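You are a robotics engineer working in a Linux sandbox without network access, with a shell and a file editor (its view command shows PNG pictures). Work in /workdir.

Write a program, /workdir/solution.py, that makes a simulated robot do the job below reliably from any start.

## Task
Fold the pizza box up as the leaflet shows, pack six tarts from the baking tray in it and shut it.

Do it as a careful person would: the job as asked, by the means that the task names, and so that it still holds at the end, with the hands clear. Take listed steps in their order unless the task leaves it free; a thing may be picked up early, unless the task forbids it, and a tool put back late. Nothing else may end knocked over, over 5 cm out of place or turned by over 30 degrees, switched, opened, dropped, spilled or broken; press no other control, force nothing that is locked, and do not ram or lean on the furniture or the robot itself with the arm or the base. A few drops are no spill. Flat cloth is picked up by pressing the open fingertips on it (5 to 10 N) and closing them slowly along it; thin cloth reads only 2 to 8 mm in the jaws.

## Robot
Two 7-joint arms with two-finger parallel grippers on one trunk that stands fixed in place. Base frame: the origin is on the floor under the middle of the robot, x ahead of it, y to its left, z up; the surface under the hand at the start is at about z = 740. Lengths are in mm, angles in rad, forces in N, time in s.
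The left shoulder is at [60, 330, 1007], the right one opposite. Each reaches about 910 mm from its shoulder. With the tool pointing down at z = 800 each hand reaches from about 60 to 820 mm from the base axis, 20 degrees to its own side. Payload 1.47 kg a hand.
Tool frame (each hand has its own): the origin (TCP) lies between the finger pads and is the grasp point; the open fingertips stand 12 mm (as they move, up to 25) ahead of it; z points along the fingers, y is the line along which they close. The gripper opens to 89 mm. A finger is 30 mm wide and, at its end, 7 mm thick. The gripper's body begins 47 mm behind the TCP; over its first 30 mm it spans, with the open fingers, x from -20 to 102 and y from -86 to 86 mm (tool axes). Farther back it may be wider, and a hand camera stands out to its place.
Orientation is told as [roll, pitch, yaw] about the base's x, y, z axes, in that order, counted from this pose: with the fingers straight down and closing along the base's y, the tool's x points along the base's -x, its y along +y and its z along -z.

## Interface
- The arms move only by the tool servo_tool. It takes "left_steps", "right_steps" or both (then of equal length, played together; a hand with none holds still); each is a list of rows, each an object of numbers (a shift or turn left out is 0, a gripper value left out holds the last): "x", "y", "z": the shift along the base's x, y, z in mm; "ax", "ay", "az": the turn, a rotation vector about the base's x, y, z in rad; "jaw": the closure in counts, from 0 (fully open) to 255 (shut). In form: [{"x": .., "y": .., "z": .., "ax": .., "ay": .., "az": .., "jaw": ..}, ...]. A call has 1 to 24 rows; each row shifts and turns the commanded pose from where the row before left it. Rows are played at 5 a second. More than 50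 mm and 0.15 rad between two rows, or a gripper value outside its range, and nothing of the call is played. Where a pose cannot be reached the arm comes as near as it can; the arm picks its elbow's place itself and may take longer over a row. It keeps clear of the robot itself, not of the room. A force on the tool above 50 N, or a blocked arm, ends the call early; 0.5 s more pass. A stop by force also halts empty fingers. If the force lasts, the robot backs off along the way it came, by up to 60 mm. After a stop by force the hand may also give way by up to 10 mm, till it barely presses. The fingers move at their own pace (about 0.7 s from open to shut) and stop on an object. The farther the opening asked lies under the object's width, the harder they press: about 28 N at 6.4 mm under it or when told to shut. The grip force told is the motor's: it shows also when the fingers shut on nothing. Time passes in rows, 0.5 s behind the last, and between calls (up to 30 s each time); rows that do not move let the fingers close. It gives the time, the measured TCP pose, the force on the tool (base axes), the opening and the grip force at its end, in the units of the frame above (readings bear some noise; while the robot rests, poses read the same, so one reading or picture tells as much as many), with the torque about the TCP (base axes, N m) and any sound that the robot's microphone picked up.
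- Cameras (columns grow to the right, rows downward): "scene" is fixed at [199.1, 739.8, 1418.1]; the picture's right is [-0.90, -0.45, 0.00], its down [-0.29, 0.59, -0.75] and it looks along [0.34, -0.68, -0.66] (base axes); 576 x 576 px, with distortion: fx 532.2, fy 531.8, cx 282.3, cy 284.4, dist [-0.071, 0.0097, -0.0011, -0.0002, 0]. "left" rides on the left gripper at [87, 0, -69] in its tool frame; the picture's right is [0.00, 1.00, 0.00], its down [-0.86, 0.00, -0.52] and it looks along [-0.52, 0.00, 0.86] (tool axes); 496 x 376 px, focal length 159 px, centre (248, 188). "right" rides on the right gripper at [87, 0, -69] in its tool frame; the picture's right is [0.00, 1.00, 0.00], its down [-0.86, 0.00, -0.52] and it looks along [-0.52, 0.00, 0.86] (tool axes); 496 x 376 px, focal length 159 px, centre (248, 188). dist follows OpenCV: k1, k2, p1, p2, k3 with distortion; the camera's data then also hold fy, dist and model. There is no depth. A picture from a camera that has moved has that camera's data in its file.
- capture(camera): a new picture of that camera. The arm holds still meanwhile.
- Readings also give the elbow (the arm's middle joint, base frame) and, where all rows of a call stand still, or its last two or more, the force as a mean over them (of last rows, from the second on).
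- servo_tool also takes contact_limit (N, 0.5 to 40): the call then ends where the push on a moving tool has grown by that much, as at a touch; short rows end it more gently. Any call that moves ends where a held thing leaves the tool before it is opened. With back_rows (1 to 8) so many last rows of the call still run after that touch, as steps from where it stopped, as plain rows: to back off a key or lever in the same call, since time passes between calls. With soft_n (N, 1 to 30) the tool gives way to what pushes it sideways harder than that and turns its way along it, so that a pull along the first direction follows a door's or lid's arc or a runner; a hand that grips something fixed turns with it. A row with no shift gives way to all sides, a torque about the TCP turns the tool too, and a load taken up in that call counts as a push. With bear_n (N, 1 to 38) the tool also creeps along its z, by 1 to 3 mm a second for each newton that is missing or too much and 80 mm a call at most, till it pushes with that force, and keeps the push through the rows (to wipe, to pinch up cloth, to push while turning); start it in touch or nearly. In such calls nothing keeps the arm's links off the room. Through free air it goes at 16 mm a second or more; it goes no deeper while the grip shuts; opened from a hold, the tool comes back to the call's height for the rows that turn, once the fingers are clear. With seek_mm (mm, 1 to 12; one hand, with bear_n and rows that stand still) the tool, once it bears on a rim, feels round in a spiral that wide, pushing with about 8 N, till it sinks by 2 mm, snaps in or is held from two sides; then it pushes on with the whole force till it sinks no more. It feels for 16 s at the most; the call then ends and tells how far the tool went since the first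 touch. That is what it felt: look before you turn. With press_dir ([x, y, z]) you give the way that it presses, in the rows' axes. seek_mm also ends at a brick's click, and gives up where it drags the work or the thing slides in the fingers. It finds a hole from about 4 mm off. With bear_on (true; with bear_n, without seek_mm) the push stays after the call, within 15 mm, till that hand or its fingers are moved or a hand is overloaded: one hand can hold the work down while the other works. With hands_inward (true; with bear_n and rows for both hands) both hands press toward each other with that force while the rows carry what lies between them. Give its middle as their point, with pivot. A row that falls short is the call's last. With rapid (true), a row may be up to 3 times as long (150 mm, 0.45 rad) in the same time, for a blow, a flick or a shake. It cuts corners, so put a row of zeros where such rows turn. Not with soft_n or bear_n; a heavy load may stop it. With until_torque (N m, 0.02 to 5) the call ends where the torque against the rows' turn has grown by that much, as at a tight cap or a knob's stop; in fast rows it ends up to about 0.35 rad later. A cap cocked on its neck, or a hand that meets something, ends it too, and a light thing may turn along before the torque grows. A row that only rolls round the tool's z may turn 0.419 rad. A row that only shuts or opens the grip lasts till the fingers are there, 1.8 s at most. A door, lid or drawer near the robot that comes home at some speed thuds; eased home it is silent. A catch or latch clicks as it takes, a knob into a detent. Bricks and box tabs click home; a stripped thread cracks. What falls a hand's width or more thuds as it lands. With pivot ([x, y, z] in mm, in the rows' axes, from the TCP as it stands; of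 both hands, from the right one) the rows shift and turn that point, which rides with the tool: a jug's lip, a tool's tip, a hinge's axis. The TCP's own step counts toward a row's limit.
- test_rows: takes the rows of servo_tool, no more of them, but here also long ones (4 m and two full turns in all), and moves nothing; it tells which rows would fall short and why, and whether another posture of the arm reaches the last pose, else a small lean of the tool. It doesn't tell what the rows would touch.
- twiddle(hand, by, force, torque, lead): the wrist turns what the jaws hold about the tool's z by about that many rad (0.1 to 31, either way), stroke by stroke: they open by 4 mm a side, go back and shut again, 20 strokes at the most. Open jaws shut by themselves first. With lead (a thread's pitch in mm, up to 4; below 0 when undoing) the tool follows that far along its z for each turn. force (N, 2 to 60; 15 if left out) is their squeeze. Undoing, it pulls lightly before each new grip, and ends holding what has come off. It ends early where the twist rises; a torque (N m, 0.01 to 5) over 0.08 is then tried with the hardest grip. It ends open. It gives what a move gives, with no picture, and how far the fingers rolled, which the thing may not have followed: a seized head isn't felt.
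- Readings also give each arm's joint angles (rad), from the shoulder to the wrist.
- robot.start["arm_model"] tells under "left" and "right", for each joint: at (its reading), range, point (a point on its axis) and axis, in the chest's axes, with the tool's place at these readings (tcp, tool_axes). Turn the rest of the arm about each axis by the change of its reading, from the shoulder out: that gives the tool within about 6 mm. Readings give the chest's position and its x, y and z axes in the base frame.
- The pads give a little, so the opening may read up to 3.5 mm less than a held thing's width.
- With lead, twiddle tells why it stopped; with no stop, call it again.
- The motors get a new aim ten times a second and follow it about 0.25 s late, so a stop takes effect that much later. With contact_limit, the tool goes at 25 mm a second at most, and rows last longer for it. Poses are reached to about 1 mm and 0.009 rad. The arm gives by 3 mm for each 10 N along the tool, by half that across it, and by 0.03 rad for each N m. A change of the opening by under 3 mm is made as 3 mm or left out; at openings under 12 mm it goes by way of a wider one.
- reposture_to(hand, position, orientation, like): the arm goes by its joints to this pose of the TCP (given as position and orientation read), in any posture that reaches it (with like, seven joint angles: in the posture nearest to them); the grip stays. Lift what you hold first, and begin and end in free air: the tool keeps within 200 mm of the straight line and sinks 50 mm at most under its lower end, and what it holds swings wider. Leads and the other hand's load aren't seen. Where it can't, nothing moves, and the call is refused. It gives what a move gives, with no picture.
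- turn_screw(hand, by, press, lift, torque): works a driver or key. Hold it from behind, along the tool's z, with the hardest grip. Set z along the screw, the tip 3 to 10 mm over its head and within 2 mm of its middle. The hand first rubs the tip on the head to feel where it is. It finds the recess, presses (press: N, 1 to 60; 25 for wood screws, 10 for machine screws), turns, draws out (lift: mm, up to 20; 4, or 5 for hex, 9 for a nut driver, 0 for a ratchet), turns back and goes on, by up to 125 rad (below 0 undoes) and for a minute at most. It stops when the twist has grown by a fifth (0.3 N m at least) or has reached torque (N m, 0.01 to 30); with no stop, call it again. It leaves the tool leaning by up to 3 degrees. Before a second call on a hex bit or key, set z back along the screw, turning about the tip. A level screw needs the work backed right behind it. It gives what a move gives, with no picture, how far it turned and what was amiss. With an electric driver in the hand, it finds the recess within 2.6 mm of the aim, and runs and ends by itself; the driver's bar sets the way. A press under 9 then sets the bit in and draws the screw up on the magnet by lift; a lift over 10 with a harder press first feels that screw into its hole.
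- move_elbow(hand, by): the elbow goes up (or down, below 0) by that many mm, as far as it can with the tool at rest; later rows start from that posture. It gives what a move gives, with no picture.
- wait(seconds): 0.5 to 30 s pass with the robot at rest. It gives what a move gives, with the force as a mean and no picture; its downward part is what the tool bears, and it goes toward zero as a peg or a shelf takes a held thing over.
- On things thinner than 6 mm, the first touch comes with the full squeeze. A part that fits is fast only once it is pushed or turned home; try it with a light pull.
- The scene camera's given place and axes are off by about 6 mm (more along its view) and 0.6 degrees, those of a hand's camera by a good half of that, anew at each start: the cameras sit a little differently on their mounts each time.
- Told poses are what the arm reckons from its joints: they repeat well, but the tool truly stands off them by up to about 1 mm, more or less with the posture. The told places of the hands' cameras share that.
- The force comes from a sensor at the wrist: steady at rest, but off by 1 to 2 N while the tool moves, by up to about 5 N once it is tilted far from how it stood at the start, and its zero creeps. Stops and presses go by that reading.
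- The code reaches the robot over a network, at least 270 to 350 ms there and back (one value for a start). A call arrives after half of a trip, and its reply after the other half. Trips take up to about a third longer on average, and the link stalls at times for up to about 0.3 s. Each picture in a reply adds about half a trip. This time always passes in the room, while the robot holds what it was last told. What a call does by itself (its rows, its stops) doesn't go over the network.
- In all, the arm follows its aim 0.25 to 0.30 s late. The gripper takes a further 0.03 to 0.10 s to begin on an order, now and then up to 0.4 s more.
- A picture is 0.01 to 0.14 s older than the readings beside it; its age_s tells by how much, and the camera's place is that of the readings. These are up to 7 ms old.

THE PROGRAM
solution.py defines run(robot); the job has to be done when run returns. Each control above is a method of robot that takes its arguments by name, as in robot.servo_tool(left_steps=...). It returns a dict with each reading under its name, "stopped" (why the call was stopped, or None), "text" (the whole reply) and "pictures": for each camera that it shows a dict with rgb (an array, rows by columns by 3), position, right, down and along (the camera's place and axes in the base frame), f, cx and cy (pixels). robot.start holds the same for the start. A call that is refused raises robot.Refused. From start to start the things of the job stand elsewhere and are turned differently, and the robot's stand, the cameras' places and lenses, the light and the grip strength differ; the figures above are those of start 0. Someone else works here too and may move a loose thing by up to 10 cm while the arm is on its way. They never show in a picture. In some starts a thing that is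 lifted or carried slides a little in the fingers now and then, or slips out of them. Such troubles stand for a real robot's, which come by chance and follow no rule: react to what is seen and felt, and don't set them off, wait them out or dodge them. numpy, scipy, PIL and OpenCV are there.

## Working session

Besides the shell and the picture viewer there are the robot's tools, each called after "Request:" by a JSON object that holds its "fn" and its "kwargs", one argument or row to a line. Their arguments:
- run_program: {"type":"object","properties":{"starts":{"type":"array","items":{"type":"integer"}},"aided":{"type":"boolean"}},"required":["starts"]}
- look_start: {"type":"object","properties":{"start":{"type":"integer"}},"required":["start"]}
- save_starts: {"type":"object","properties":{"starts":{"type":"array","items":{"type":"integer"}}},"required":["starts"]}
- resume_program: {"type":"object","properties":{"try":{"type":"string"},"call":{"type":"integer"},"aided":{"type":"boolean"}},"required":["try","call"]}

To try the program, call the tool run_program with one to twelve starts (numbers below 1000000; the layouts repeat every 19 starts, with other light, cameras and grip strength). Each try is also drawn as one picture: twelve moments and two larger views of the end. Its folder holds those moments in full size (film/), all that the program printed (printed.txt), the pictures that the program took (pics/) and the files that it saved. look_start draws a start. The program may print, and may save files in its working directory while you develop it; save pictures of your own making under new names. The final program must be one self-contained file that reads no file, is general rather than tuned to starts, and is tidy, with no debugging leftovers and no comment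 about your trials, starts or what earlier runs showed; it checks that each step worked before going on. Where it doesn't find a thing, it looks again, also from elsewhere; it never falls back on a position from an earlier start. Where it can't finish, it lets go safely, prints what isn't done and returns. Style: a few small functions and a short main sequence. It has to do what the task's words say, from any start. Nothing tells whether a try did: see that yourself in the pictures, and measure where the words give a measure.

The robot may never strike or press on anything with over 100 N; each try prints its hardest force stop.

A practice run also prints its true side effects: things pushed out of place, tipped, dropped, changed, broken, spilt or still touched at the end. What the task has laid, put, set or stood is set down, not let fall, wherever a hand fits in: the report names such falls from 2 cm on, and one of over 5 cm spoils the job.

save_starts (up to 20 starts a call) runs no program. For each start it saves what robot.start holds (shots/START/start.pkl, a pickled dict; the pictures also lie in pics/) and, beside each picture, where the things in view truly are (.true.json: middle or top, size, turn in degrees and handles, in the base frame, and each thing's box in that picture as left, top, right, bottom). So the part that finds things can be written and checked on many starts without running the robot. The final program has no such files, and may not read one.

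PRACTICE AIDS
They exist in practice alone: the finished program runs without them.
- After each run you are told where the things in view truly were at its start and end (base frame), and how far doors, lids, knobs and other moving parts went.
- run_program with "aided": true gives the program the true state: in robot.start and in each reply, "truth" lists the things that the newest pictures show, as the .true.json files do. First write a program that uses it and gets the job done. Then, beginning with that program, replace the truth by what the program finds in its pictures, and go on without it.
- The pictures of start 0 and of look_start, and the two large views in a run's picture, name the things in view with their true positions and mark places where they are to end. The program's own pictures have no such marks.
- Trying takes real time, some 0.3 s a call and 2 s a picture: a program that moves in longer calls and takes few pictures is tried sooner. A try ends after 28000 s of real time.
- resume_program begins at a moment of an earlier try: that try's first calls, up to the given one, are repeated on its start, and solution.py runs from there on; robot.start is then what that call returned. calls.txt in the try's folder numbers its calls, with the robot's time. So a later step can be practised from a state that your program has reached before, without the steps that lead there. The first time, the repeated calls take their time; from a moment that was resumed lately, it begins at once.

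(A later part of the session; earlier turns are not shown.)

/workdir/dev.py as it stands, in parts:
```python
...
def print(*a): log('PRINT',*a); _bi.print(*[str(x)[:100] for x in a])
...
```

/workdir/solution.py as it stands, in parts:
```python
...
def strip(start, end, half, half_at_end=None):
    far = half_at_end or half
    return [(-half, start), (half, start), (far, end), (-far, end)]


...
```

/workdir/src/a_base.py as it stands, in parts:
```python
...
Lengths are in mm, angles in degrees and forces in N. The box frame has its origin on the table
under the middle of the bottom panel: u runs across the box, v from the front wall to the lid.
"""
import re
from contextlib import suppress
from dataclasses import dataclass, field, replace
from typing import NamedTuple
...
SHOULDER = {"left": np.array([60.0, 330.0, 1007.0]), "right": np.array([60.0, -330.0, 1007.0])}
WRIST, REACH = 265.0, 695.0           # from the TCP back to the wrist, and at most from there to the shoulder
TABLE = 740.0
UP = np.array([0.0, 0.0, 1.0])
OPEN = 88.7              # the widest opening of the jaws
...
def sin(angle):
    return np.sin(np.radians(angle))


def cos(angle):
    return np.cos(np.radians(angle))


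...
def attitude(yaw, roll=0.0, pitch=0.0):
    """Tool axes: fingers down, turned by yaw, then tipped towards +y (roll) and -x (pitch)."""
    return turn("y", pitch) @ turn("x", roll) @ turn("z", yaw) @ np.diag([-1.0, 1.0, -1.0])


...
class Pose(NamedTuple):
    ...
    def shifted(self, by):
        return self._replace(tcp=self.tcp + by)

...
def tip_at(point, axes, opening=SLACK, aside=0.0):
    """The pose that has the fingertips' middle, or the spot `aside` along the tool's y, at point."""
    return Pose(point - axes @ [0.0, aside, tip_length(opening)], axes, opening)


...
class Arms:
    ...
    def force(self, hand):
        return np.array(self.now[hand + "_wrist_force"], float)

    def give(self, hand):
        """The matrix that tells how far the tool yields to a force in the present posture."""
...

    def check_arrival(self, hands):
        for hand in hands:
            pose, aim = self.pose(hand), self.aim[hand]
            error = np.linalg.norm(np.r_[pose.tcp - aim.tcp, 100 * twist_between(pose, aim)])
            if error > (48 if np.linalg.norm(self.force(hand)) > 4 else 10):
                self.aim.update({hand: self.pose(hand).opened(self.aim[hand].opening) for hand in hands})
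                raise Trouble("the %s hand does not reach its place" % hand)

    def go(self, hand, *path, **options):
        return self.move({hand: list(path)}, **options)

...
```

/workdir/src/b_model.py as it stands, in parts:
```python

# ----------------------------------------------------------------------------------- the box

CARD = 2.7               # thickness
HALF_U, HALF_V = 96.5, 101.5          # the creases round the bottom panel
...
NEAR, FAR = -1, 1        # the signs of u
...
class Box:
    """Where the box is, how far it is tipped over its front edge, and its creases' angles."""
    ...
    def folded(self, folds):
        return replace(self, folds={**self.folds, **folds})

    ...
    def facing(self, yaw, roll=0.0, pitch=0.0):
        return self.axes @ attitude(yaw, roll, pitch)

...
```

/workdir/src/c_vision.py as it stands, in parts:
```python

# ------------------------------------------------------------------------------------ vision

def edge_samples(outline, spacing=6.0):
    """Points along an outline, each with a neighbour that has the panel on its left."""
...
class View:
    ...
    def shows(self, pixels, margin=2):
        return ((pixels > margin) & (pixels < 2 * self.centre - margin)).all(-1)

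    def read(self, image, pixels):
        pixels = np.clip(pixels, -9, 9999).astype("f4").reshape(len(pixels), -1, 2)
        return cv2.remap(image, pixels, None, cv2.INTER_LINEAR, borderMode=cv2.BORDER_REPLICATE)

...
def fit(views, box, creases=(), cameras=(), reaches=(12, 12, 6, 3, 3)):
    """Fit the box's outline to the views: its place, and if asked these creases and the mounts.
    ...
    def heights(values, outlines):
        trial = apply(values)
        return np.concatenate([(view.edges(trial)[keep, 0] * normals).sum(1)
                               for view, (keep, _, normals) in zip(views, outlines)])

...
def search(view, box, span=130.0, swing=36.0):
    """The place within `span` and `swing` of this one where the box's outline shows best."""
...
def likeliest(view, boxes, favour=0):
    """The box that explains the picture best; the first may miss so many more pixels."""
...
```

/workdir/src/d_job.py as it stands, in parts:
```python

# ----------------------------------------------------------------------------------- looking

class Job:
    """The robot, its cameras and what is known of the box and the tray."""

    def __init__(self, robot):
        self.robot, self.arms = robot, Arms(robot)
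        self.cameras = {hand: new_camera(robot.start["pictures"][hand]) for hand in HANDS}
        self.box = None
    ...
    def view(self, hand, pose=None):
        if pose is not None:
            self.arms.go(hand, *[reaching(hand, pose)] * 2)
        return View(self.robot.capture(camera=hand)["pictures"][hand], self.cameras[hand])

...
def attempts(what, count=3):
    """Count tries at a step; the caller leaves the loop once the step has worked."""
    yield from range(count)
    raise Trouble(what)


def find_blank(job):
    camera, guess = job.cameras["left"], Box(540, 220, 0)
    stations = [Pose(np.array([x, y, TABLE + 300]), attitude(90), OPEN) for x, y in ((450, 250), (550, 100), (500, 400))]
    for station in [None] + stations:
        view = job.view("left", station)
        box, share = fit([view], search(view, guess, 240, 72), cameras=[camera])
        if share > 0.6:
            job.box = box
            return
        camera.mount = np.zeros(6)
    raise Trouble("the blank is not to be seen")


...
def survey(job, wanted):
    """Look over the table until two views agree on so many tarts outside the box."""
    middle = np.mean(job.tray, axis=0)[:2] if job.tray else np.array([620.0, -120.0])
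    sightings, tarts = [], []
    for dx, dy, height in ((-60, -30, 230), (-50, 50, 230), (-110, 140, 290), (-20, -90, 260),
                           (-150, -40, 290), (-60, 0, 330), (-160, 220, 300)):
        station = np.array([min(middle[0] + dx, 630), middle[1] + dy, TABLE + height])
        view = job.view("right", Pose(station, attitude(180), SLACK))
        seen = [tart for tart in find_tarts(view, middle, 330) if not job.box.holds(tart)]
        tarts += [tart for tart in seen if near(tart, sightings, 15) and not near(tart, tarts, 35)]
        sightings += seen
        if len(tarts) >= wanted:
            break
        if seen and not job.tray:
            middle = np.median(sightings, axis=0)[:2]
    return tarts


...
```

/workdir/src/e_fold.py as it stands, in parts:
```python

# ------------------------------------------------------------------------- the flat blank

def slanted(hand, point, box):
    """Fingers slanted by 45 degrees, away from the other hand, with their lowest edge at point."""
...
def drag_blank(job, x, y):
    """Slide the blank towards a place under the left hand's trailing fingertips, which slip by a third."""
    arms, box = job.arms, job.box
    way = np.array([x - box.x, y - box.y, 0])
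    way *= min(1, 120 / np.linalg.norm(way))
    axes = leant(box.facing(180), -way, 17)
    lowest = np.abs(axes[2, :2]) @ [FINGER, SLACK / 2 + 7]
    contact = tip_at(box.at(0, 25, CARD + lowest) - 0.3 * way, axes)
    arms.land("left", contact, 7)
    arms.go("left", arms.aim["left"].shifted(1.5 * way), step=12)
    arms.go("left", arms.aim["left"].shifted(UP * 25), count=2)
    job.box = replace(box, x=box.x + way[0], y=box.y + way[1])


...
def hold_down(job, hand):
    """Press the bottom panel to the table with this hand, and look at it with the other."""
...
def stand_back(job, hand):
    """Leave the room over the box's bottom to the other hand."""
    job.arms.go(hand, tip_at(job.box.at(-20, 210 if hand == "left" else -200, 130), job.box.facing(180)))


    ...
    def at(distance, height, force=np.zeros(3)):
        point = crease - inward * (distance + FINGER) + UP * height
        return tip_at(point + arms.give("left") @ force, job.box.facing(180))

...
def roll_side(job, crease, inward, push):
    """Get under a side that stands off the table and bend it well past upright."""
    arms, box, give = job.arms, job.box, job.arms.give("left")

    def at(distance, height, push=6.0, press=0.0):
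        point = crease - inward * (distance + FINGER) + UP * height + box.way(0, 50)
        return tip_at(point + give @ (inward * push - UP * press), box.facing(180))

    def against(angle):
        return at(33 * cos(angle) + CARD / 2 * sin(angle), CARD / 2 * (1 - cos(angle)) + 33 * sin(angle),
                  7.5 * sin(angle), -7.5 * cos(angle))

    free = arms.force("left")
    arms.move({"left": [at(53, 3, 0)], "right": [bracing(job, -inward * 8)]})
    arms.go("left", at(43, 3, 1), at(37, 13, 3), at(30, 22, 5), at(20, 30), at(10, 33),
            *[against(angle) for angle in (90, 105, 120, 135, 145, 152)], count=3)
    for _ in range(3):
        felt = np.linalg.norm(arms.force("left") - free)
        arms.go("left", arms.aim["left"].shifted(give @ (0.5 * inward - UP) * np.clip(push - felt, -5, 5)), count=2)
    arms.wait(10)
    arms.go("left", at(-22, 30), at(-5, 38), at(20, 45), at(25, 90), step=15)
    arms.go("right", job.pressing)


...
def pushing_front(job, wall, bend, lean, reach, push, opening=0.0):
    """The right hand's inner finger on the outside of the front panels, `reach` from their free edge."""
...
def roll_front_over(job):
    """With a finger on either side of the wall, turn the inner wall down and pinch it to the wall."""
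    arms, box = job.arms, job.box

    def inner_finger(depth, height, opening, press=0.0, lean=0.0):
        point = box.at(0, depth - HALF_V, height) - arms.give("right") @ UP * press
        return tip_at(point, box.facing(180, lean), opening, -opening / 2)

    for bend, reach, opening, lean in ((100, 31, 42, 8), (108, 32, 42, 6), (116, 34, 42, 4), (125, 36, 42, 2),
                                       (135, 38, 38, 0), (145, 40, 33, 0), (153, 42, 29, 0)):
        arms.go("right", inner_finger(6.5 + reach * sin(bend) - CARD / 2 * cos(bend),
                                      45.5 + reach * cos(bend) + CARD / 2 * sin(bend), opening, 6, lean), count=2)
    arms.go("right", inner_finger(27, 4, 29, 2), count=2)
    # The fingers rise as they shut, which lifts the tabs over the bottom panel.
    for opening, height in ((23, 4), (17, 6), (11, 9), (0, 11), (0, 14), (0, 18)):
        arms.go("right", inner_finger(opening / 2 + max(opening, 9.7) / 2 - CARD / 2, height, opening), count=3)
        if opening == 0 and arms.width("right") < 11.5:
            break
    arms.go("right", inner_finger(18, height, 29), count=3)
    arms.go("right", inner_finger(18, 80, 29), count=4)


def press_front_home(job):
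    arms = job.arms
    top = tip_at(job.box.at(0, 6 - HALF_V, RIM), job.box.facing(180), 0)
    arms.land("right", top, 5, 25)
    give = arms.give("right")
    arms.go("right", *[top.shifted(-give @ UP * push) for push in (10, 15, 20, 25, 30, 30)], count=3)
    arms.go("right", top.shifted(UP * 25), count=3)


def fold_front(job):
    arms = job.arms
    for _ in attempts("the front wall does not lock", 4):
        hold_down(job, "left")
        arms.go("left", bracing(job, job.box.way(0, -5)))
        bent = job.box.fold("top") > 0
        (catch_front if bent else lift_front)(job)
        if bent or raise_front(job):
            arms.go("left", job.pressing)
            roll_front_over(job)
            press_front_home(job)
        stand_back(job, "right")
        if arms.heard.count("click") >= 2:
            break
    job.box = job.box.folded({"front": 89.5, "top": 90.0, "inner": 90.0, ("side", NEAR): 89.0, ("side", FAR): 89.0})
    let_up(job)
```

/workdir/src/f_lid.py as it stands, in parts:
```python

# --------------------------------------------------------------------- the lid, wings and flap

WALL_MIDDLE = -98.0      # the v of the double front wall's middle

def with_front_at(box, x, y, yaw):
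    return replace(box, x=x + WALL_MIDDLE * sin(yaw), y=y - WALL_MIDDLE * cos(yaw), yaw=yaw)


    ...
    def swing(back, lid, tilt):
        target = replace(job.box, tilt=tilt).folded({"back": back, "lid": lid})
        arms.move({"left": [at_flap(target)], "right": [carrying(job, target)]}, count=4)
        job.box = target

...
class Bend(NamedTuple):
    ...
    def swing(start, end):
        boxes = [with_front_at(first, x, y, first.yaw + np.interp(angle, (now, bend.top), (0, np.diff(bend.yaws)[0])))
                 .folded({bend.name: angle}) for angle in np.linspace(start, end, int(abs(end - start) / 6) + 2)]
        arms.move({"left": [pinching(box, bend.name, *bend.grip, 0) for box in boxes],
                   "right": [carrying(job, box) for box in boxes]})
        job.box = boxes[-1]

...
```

```bash
cd /workdir && cat src/*.py > tmp/all.py; python3 -m pyflakes tmp/all.py 2>&1 | head; python3 - <<'E'
import ast,re,collections
s=open('tmp/all.py').read()
L=s.splitlines()
print(len(L), collections.Counter(min(len(l)//5*5,200) for l in L if len(l)>=100))
for i,l in enumerate(L,1):
    if len(l)>112: print(i,len(l),l)
t=ast.parse(s)
names=collections.Counter(re.findall(r'\w+',s))
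print([n for n,c in names.items() if c==1 and re.search(r'(def|class) %s\b|^%s\b.*=|, %s\b.* = |import .*%s'%(n,n,n,n),s,re.M)])
for f in ast.walk(t):
    if isinstance(f,ast.FunctionDef):
        st={n.id for n in ast.walk(f) if isinstance(n,ast.Name) and isinstance(n.ctx,ast.Store)}|{a.arg for a in f.args.args}
        ld={n.id for n in ast.walk(f) if isinstance(n,ast.Name) and isinstance(n.ctx,ast.Load)}
        if st-ld-{'_','self'}: print(f.name,st-ld)
E
```

```text
python3.13: No module named pyflakes
1413 Counter({100: 35, 105: 26, 110: 12, 115: 9, 120: 1})
225 116             self.go(hand, self.aim[hand].shifted(self.give(hand) @ (self.force(hand) - free - UP * press)), count=2)
494 116         slopes = np.array([heights(values + 0.01 * unit, outlines) - base for unit in np.eye(len(values))]).T / 0.01
543 114     pastry = (np.clip((red - np.exp(view.camera.card + 0.1) * blue) / 35, 0, 1) * view.shows(pixels)).astype("f4")
597 117                 box = likeliest(view, [fit([view], search(view, guess) if moved else guess)[0] for guess in guesses])
599 115                     box = likeliest(view, [box] + [box.folded({name: angle}) for angle in range(-10, 121, 10)], 12)
619 121     stations = [Pose(np.array([x, y, TABLE + 300]), attitude(90), OPEN) for x, y in ((450, 250), (550, 100), (500, 400))]
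827 116         arms.go("left", arms.aim["left"].shifted(give @ (0.5 * inward - UP) * np.clip(push - felt, -5, 5)), count=2)
936 116     arms.go("right", *[pushing_front(job, 90, 73, 5, 9 - opening / 20, 6, opening) for opening in range(13, 62, 4)])
945 113     job.arms.go("right", *[tip_at(box.at(0, depth - HALF_V, height), box.facing(180, lean), opening, opening / 2)
962 114                                       45.5 + reach * cos(bend) + CARD / 2 * sin(bend), opening, 6, lean), count=2)
996 116     job.box = job.box.folded({"front": 89.5, "top": 90.0, "inner": 90.0, ("side", NEAR): 89.0, ("side", FAR): 89.0})
1094 118         for stage in ((5, 3, 10), (13, 5, 5), (20, 8, 0), (35, 8, 0), (50, 8, 0), (65, 8, 0), (80, 8, 0), (90, 8, 0)):
1125 118         boxes = [with_front_at(first, x, y, first.yaw + np.interp(angle, (now, bend.top), (0, np.diff(bend.yaws)[0])))
1126 113                  .folded({bend.name: angle}) for angle in np.linspace(start, end, int(abs(end - start) / 6) + 2)]
['numpy', 'r', 'd', 'f', 'run']
```

```bash
cd /workdir && for d in runs/08[0-9]_* runs/09[0-3]_*; do [ -f $d/log.txt ] && grep -q click $d/log.txt && echo "$d: $(grep click $d/log.txt | sed -E 's/^([0-9]+) .*F([-0-9,]+) w[0-9.]+ +/\1 F\2 /' | cut -c1-90 | tr '\n' '|')"; done; awk '/=== STEP 3/,/=== STEP 4/' runs/093_start36/log.txt | cut -c1-150
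```

```text
runs/081_start1: 180 F0,-0,8 click, click  IW=98 WT=81|
runs/081_start2: 163 F0,0,8 click, click  IW=98 WT=81|
runs/081_start3: 153 F-1,0,6 click, click  IW=98 WT=81|
runs/081_start4: 204 F-1,0,6 click, click  IW=98 WT=81|
runs/081_start5: 195 F2,1,6 click, click  IW=98 WT=81|
runs/083_start10: 213 F-2,0,7 click, click  IW=98 WT=81|
runs/083_start11: 159 F0,-1,8 click, click  IW=98 WT=80|
runs/083_start12: 161 F0,-1,8 click, click  IW=98 WT=81|
runs/083_start13: 191 F0,0,8 click, click  IW=98 WT=81|
runs/083_start8: 177 F-1,-1,8 click, click  IW=98 WT=81|
runs/083_start9: 164 F-1,-1,7 click, click  IW=98 WT=81|
runs/091_start1006: 191 F-1,-1,7 click, click  IW=98 WT=81|
runs/091_start14: 160 F0,1,6 click, click  IW=98 WT=81|
runs/091_start18: 182 F-1,0,6 click, click  IW=98 WT=81|
runs/093_start20: 190 F1,1,7 click, click  IW=98 WT=81|
runs/093_start23: 204 F0,0,5 click, click  IW=98 WT=81|
runs/093_start25: 209 F1,0,6 click, click  IW=98 WT=81|
runs/093_start34: 235 F1,-1,6 click, click  IW=98 WT=81|
runs/093_start35: 161 F0,-1,8 click, click  IW=98 WT=81|
runs/093_start36: 179 F1,-2,1 STOP row 3 (right): held thing left tool; comman click, click  IW=98 box=447,2|
=== STEP 3 fold and lock the front wall call 152
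153  R 374,133,890 F1,-1,0 w7.6    
154 cap right    
   MEAS right 446.9,224.8,y-18.4  err 0.9 -0.2 -0.4  q0.78
155  L 455,251,770 F2,5,31 w8.4    
156  R 378,15,768 F1,-1,1 w35.5    
157  R 379,15,764 F0,0,4 w35.5    
158  R 380,22,764 F-1,-5,5 w35.9    
159  R 392,63,820 F-1,-2,0 w35.9    FW=51 IW=7 WT=8
160  R 395,70,825 F1,-2,-1 w35.5    FW=58 IW=5 WT=6
161  R 369,-9,824 F1,-0,0 w35.5    IW=1 WT=1
162  R 381,25,776 F1,-1,0 w0.0    FW=26
163  R 422,153,822 F-0,-4,4 w0.0    FW=91 IW=12 LF=93 RF=93 WT=59
164 wait    WT=61
165  R 413,130,816 F1,-1,4 w61.2    IW=9 WT=65
166  R 417,139,799 F0,-1,4 w45.6 g0.8    LF=91 LS=90 RF=90 WT=94
167  L 455,251,770 F1,-1,33 w8.4    
168  R 417,139,799 F1,-1,4 w42.8 g0.5    
169  R 417,141,796 F1,-1,5 w42.8 g0.5    IW=11 WT=97
170  R 417,143,793 F1,1,7 w43.5 g1.5    IW=16
171  R 418,143,789 F1,1,7 w43.5 g1.6    IW=25
172  R 418,144,783 F2,2,6 w39.1    IW=39
173  R 417,142,776 F1,0,1 w32.9 STOP row 2 (right): held thing left tool; comman   IW=46
174  L 455,251,770 F2,-1,33 w8.0 R 417,141,776 F0,2,4 w32.5    IW=48
175  R 417,140,772 F0,1,5 w27.9    IW=55
176  R 417,140,769 F0,0,5 w27.9    
177  R 417,138,768 F-1,-2,0 w25.6    FW=89 IW=62
178  R 416,135,768 F-0,2,-5 w19.9    IW=85 WT=81
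179  R 419,132,776 F1,-2,1 w11.2 STOP row 3 (right): held thing left tool; comman click, click  IW=98 box=447,226,741,y-18,t0
180  L 455,252,770 F1,3,34 w8.0 R 415,132,772 F3,1,1 w11.2    
181  R 415,132,772 F4,3,0 w9.7    
182  R 413,131,773 F1,-1,1 w29.3    IW=96 WT=83
183  R 413,131,842 F1,-1,1 w29.3    
184  R 414,133,814 F1,0,0 w0.0    
185  R 417,134,812 F0,-1,6 w0.0    
186  R 416,134,811 F3,0,28 w0.0    IW=85 WT=94
187  R 416,135,838 F1,0,0 w0.0    
188  R 364,41,894 F1,-1,0 w10.1    
189  L 455,251,900 F1,0,1 w8.0    
=== STEP 4 raise the back wall call 189
```

```bash
cd /workdir && cp -r src tmp/src_before_tidy && python3 - <<'E'
def sub(f,*pairs):
    s=open('src/'+f).read()
    for a,b in pairs:
        assert s.count(a)==1,(f,a,s.count(a))
        s=s.replace(a,b)
    if not s.endswith('\n'): s+='\n'
    open('src/'+f,'w').write(s)

sub('a_base.py',
('''under the middle of the bottom panel: u runs across the box, v from the front wall to the lid.
"""''','''under the middle of the bottom panel: u runs across the box, v from the front wall to the lid.

The box is found by fitting a jointed model of the blank to the hand cameras' pictures. Card springs
back, so each crease is bent past its angle and held there a while. One hand always holds the box.
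"""'''),
('''WRIST, REACH = 265.0, 695.0           # from the TCP back to the wrist, and at most from there to the shoulder
TABLE = 740.0
''','''WRIST = 265.0            # from the TCP back to the wrist
REACH = 695.0            # from the shoulder to the wrist, at most
TABLE = 740.0
'''),
('''            self.go(hand, self.aim[hand].shifted(self.give(hand) @ (self.force(hand) - free - UP * press)), count=2)
''','''            excess = self.force(hand) - free - UP * press
            self.go(hand, self.aim[hand].shifted(self.give(hand) @ excess), count=2)
'''),
('''    def check_arrival(self, hands):
''','''    def check_arrival(self, hands):
        """A hand that presses on something stays short of its aim; a free one must not."""
'''),
)
sub('b_model.py',
('''
# ----------------------------------------------------------------------------------- the box''','''

# ----------------------------------------------------------------------------------- the box'''),
)
sub('c_vision.py',
('''
# ------------------------------------------------------------------------------------ vision''','''

# ------------------------------------------------------------------------------------ vision'''),
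('''        slopes = np.array([heights(values + 0.01 * unit, outlines) - base for unit in np.eye(len(values))]).T / 0.01
''','''        nudges = 0.01 * np.eye(len(values))
        slopes = np.array([heights(values + nudge, outlines) - base for nudge in nudges]).T / 0.01
'''),
('''    pastry = (np.clip((red - np.exp(view.camera.card + 0.1) * blue) / 35, 0, 1) * view.shows(pixels)).astype("f4")
''','''    excess = red - np.exp(view.camera.card + 0.1) * blue
    pastry = (np.clip(excess / 35, 0, 1) * view.shows(pixels)).astype("f4")
'''),
)
sub('d_job.py',
('''
# ----------------------------------------------------------------------------------- looking

''','''

# ----------------------------------------------------------------------------------- looking

LEFT_TABLE, RIGHT_TABLE = (540.0, 220.0), (620.0, -120.0)      # the middles of the areas that are searched


'''),
('''                box = likeliest(view, [fit([view], search(view, guess) if moved else guess)[0] for guess in guesses])
                for name in creases:
                    box = likeliest(view, [box] + [box.folded({name: angle}) for angle in range(-10, 121, 10)], 12)
''','''                if moved:
                    guesses = [search(view, guess) for guess in guesses]
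                box = likeliest(view, [fit([view], guess)[0] for guess in guesses])
                for name in creases:
                    trials = [box.folded({name: angle}) for angle in range(-10, 121, 10)]
                    box = likeliest(view, [box] + trials, 12)
'''),
('''    camera, guess = job.cameras["left"], Box(540, 220, 0)
    stations = [Pose(np.array([x, y, TABLE + 300]), attitude(90), OPEN) for x, y in ((450, 250), (550, 100), (500, 400))]
''','''    """Search the table for the flat blank, from where the left hand is and then from elsewhere."""
    camera, guess = job.cameras["left"], Box(*LEFT_TABLE, 0)
    stations = [Pose(np.array([x, y, TABLE + 300]), attitude(90), OPEN)
                for x, y in ((450, 250), (550, 100), (500, 400))]
'''),
('''np.array([620.0, -120.0])''','''RIGHT_TABLE'''),
)
sub('e_fold.py',
('''
# ------------------------------------------------------------------------- the flat blank''','''

# ------------------------------------------------------------------------- the flat blank'''),
('''        felt = np.linalg.norm(arms.force("left") - free)
        arms.go("left", arms.aim["left"].shifted(give @ (0.5 * inward - UP) * np.clip(push - felt, -5, 5)), count=2)
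''','''        missing = np.clip(push - np.linalg.norm(arms.force("left") - free), -5, 5)
        arms.go("left", arms.aim["left"].shifted(give @ (0.5 * inward - UP) * missing), count=2)
'''),
('''    arms.go("right", *[pushing_front(job, 90, 73, 5, 9 - opening / 20, 6, opening) for opening in range(13, 62, 4)])
''','''    arms.go("right", *[pushing_front(job, 90, 73, 5, 9 - opening / 20, 6, opening)
                       for opening in range(13, 62, 4)])
'''),
('''    box = job.box
    job.arms.go("right", *[tip_at(box.at(0, depth - HALF_V, height), box.facing(180, lean), opening, opening / 2)
                           for depth, height, lean, opening in (
''','''    arms, box = job.arms, job.box
    arms.go("right", *[tip_at(box.at(0, depth - HALF_V, height), box.facing(180, lean), opening, opening / 2)
                       for depth, height, lean, opening in (
'''),
('''        arms.go("right", inner_finger(6.5 + reach * sin(bend) - CARD / 2 * cos(bend),
                                      45.5 + reach * cos(bend) + CARD / 2 * sin(bend), opening, 6, lean), count=2)
''','''        depth = 6.5 + reach * sin(bend) - CARD / 2 * cos(bend)
        height = 45.5 + reach * cos(bend) + CARD / 2 * sin(bend)
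        arms.go("right", inner_finger(depth, height, opening, 6, lean), count=2)
'''),
('''def press_front_home(job):
''','''def press_front_home(job):
    """Press on the wall's top, so that the tabs go into their slots."""
'''),
('''def fold_front(job):
    arms = job.arms
    for _ in attempts("the front wall does not lock", 4):
        hold_down(job, "left")
''','''def fold_front(job):
    """Fold the front wall up and over the ears, until both tabs have clicked."""
    arms = job.arms
    for _ in attempts("the front wall does not lock", 5):
        if arms.heard.count("click") >= 2:
            break
        hold_down(job, "left")
'''),
('''        stand_back(job, "right")
        if arms.heard.count("click") >= 2:
            break
    job.box = job.box.folded({"front": 89.5, "top": 90.0, "inner": 90.0, ("side", NEAR): 89.0, ("side", FAR): 89.0})
''','''        stand_back(job, "right")
    job.box = job.box.folded({"front": 89.5, "top": 90.0, "inner": 90.0,
                              ("side", NEAR): 89.0, ("side", FAR): 89.0})
'''),
)
sub('f_lid.py',
('''
# --------------------------------------------------------------------- the lid, wings and flap''','''

# --------------------------------------------------------------------- the lid, wings and flap'''),
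('''        for stage in ((5, 3, 10), (13, 5, 5), (20, 8, 0), (35, 8, 0), (50, 8, 0), (65, 8, 0), (80, 8, 0), (90, 8, 0)):
            swing(*stage)
''','''        swing(5, 3, 10)
        swing(13, 5, 5)
        for back in (20, 35, 50, 65, 80, 90):
            swing(back, 8, 0)
'''),
('''        boxes = [with_front_at(first, x, y, first.yaw + np.interp(angle, (now, bend.top), (0, np.diff(bend.yaws)[0])))
                 .folded({bend.name: angle}) for angle in np.linspace(start, end, int(abs(end - start) / 6) + 2)]
''','''        angles = np.linspace(start, end, int(abs(end - start) / 6) + 2)
        yaws = first.yaw - bend.yaws[0] + np.interp(angles, (now, bend.top), bend.yaws)
        boxes = [with_front_at(first, x, y, yaw).folded({bend.name: angle}) for angle, yaw in zip(angles, yaws)]
'''),
)
E
cat src/*.py > tmp/all.py; python3 -c "import ast;ast.parse(open('tmp/all.py').read())"; awk 'length>112' tmp/all.py; grep -n -B3 -A2 '^# ------' tmp/all.py | head -90
```

```text
30-    """A step cannot be finished."""
31-
32-
33:# ---------------------------------------------------------------------------------- geometry
34-
35-def sin(angle):
--
107-            for share in np.arange(1, count + 1) / count]
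108-
109-
110:# -------------------------------------------------------------------------------------- arms
111-
112-class Arms:
--
231-            self.go(hand, self.aim[hand].shifted(self.give(hand) @ excess), count=2)
232-
233-
234:# ----------------------------------------------------------------------------------- the box
235-
236-CARD = 2.7               # thickness
--
340-
341-
342-
343:# ------------------------------------------------------------------------------------ vision
344-
345-def edge_samples(outline, spacing=6.0):
--
567-    return tarts
568-
569-
570:# ----------------------------------------------------------------------------------- looking
571-
572-LEFT_TABLE, RIGHT_TABLE = (540.0, 220.0), (620.0, -120.0)      # the middles of the areas that are searched
--
703-
704-
705-
706:# ------------------------------------------------------------------------- the flat blank
707-
708-def slanted(hand, point, box):
--
767-    calibrate(job)
768-
769-
770:# ------------------------------------------------------------------------ sides and ears
771-
772-def hold_down(job, hand):
--
901-            fold_ear(job, hand, su, sv)
902-
903-
904:# ------------------------------------------------------------------------------- the front
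905-
906-def lift_front(job):
--
1022-    let_up(job)
1023-
1024-
1025:# --------------------------------------------------------------------- the lid, wings and flap
1026-
1027-WALL_MIDDLE = -98.0      # the v of the double front wall's middle
--
1186-    release_front(job)
1187-
1188-
1189:# ------------------------------------------------------------------------------------ tarts
1190-
1191-SLOTS = [(56, 50), (-56, 50), (0, 30), (56, -25), (-56, -25), (0, -45)]
--
1298-                set_tart(job, free, axes)
1299-
1300-
1301:# ---------------------------------------------------------------------------------- shutting
1302-
1303-# From open to shut; in the last state but one the flap lies on the front wall.
--
1383-        press_lid(job)
1384-
1385-
1386:# ------------------------------------------------------------------------------------- the job
1387-
1388-def put_back(job):
```

```bash
cd /workdir && python3 - <<'E'
import re,glob
fs=sorted(glob.glob('src/*.py'))
for f in fs:
    s=open(f).read()
    s=re.sub(r'^# -{10,} (.*)$',lambda m:'# '+'-'*(96-len(m.group(1)))+' '+m.group(1),s,flags=re.M)
    s=s.strip('\n')+'\n'
    if f!=fs[0]: s='\n\n'+s
    open(f,'w').write(s)
E
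cat src/*.py > solution.py; python3 -c "import ast;ast.parse(open('solution.py').read())"; grep -c '' solution.py; python3 - <<'E'
import re
s=open('/workdir/solution.py').read()
print(len(re.findall(r'\n{4,}',s)), re.findall(r'.*(?:open\(|pickle|truth|import ).*',s))
E
```

```text
1440
0 ['import re', 'from contextlib import suppress', 'from dataclasses import dataclass, field, replace', 'from typing import NamedTuple', 'import cv2', 'import numpy as np', 'from scipy.spatial.transform import Rotation']
```

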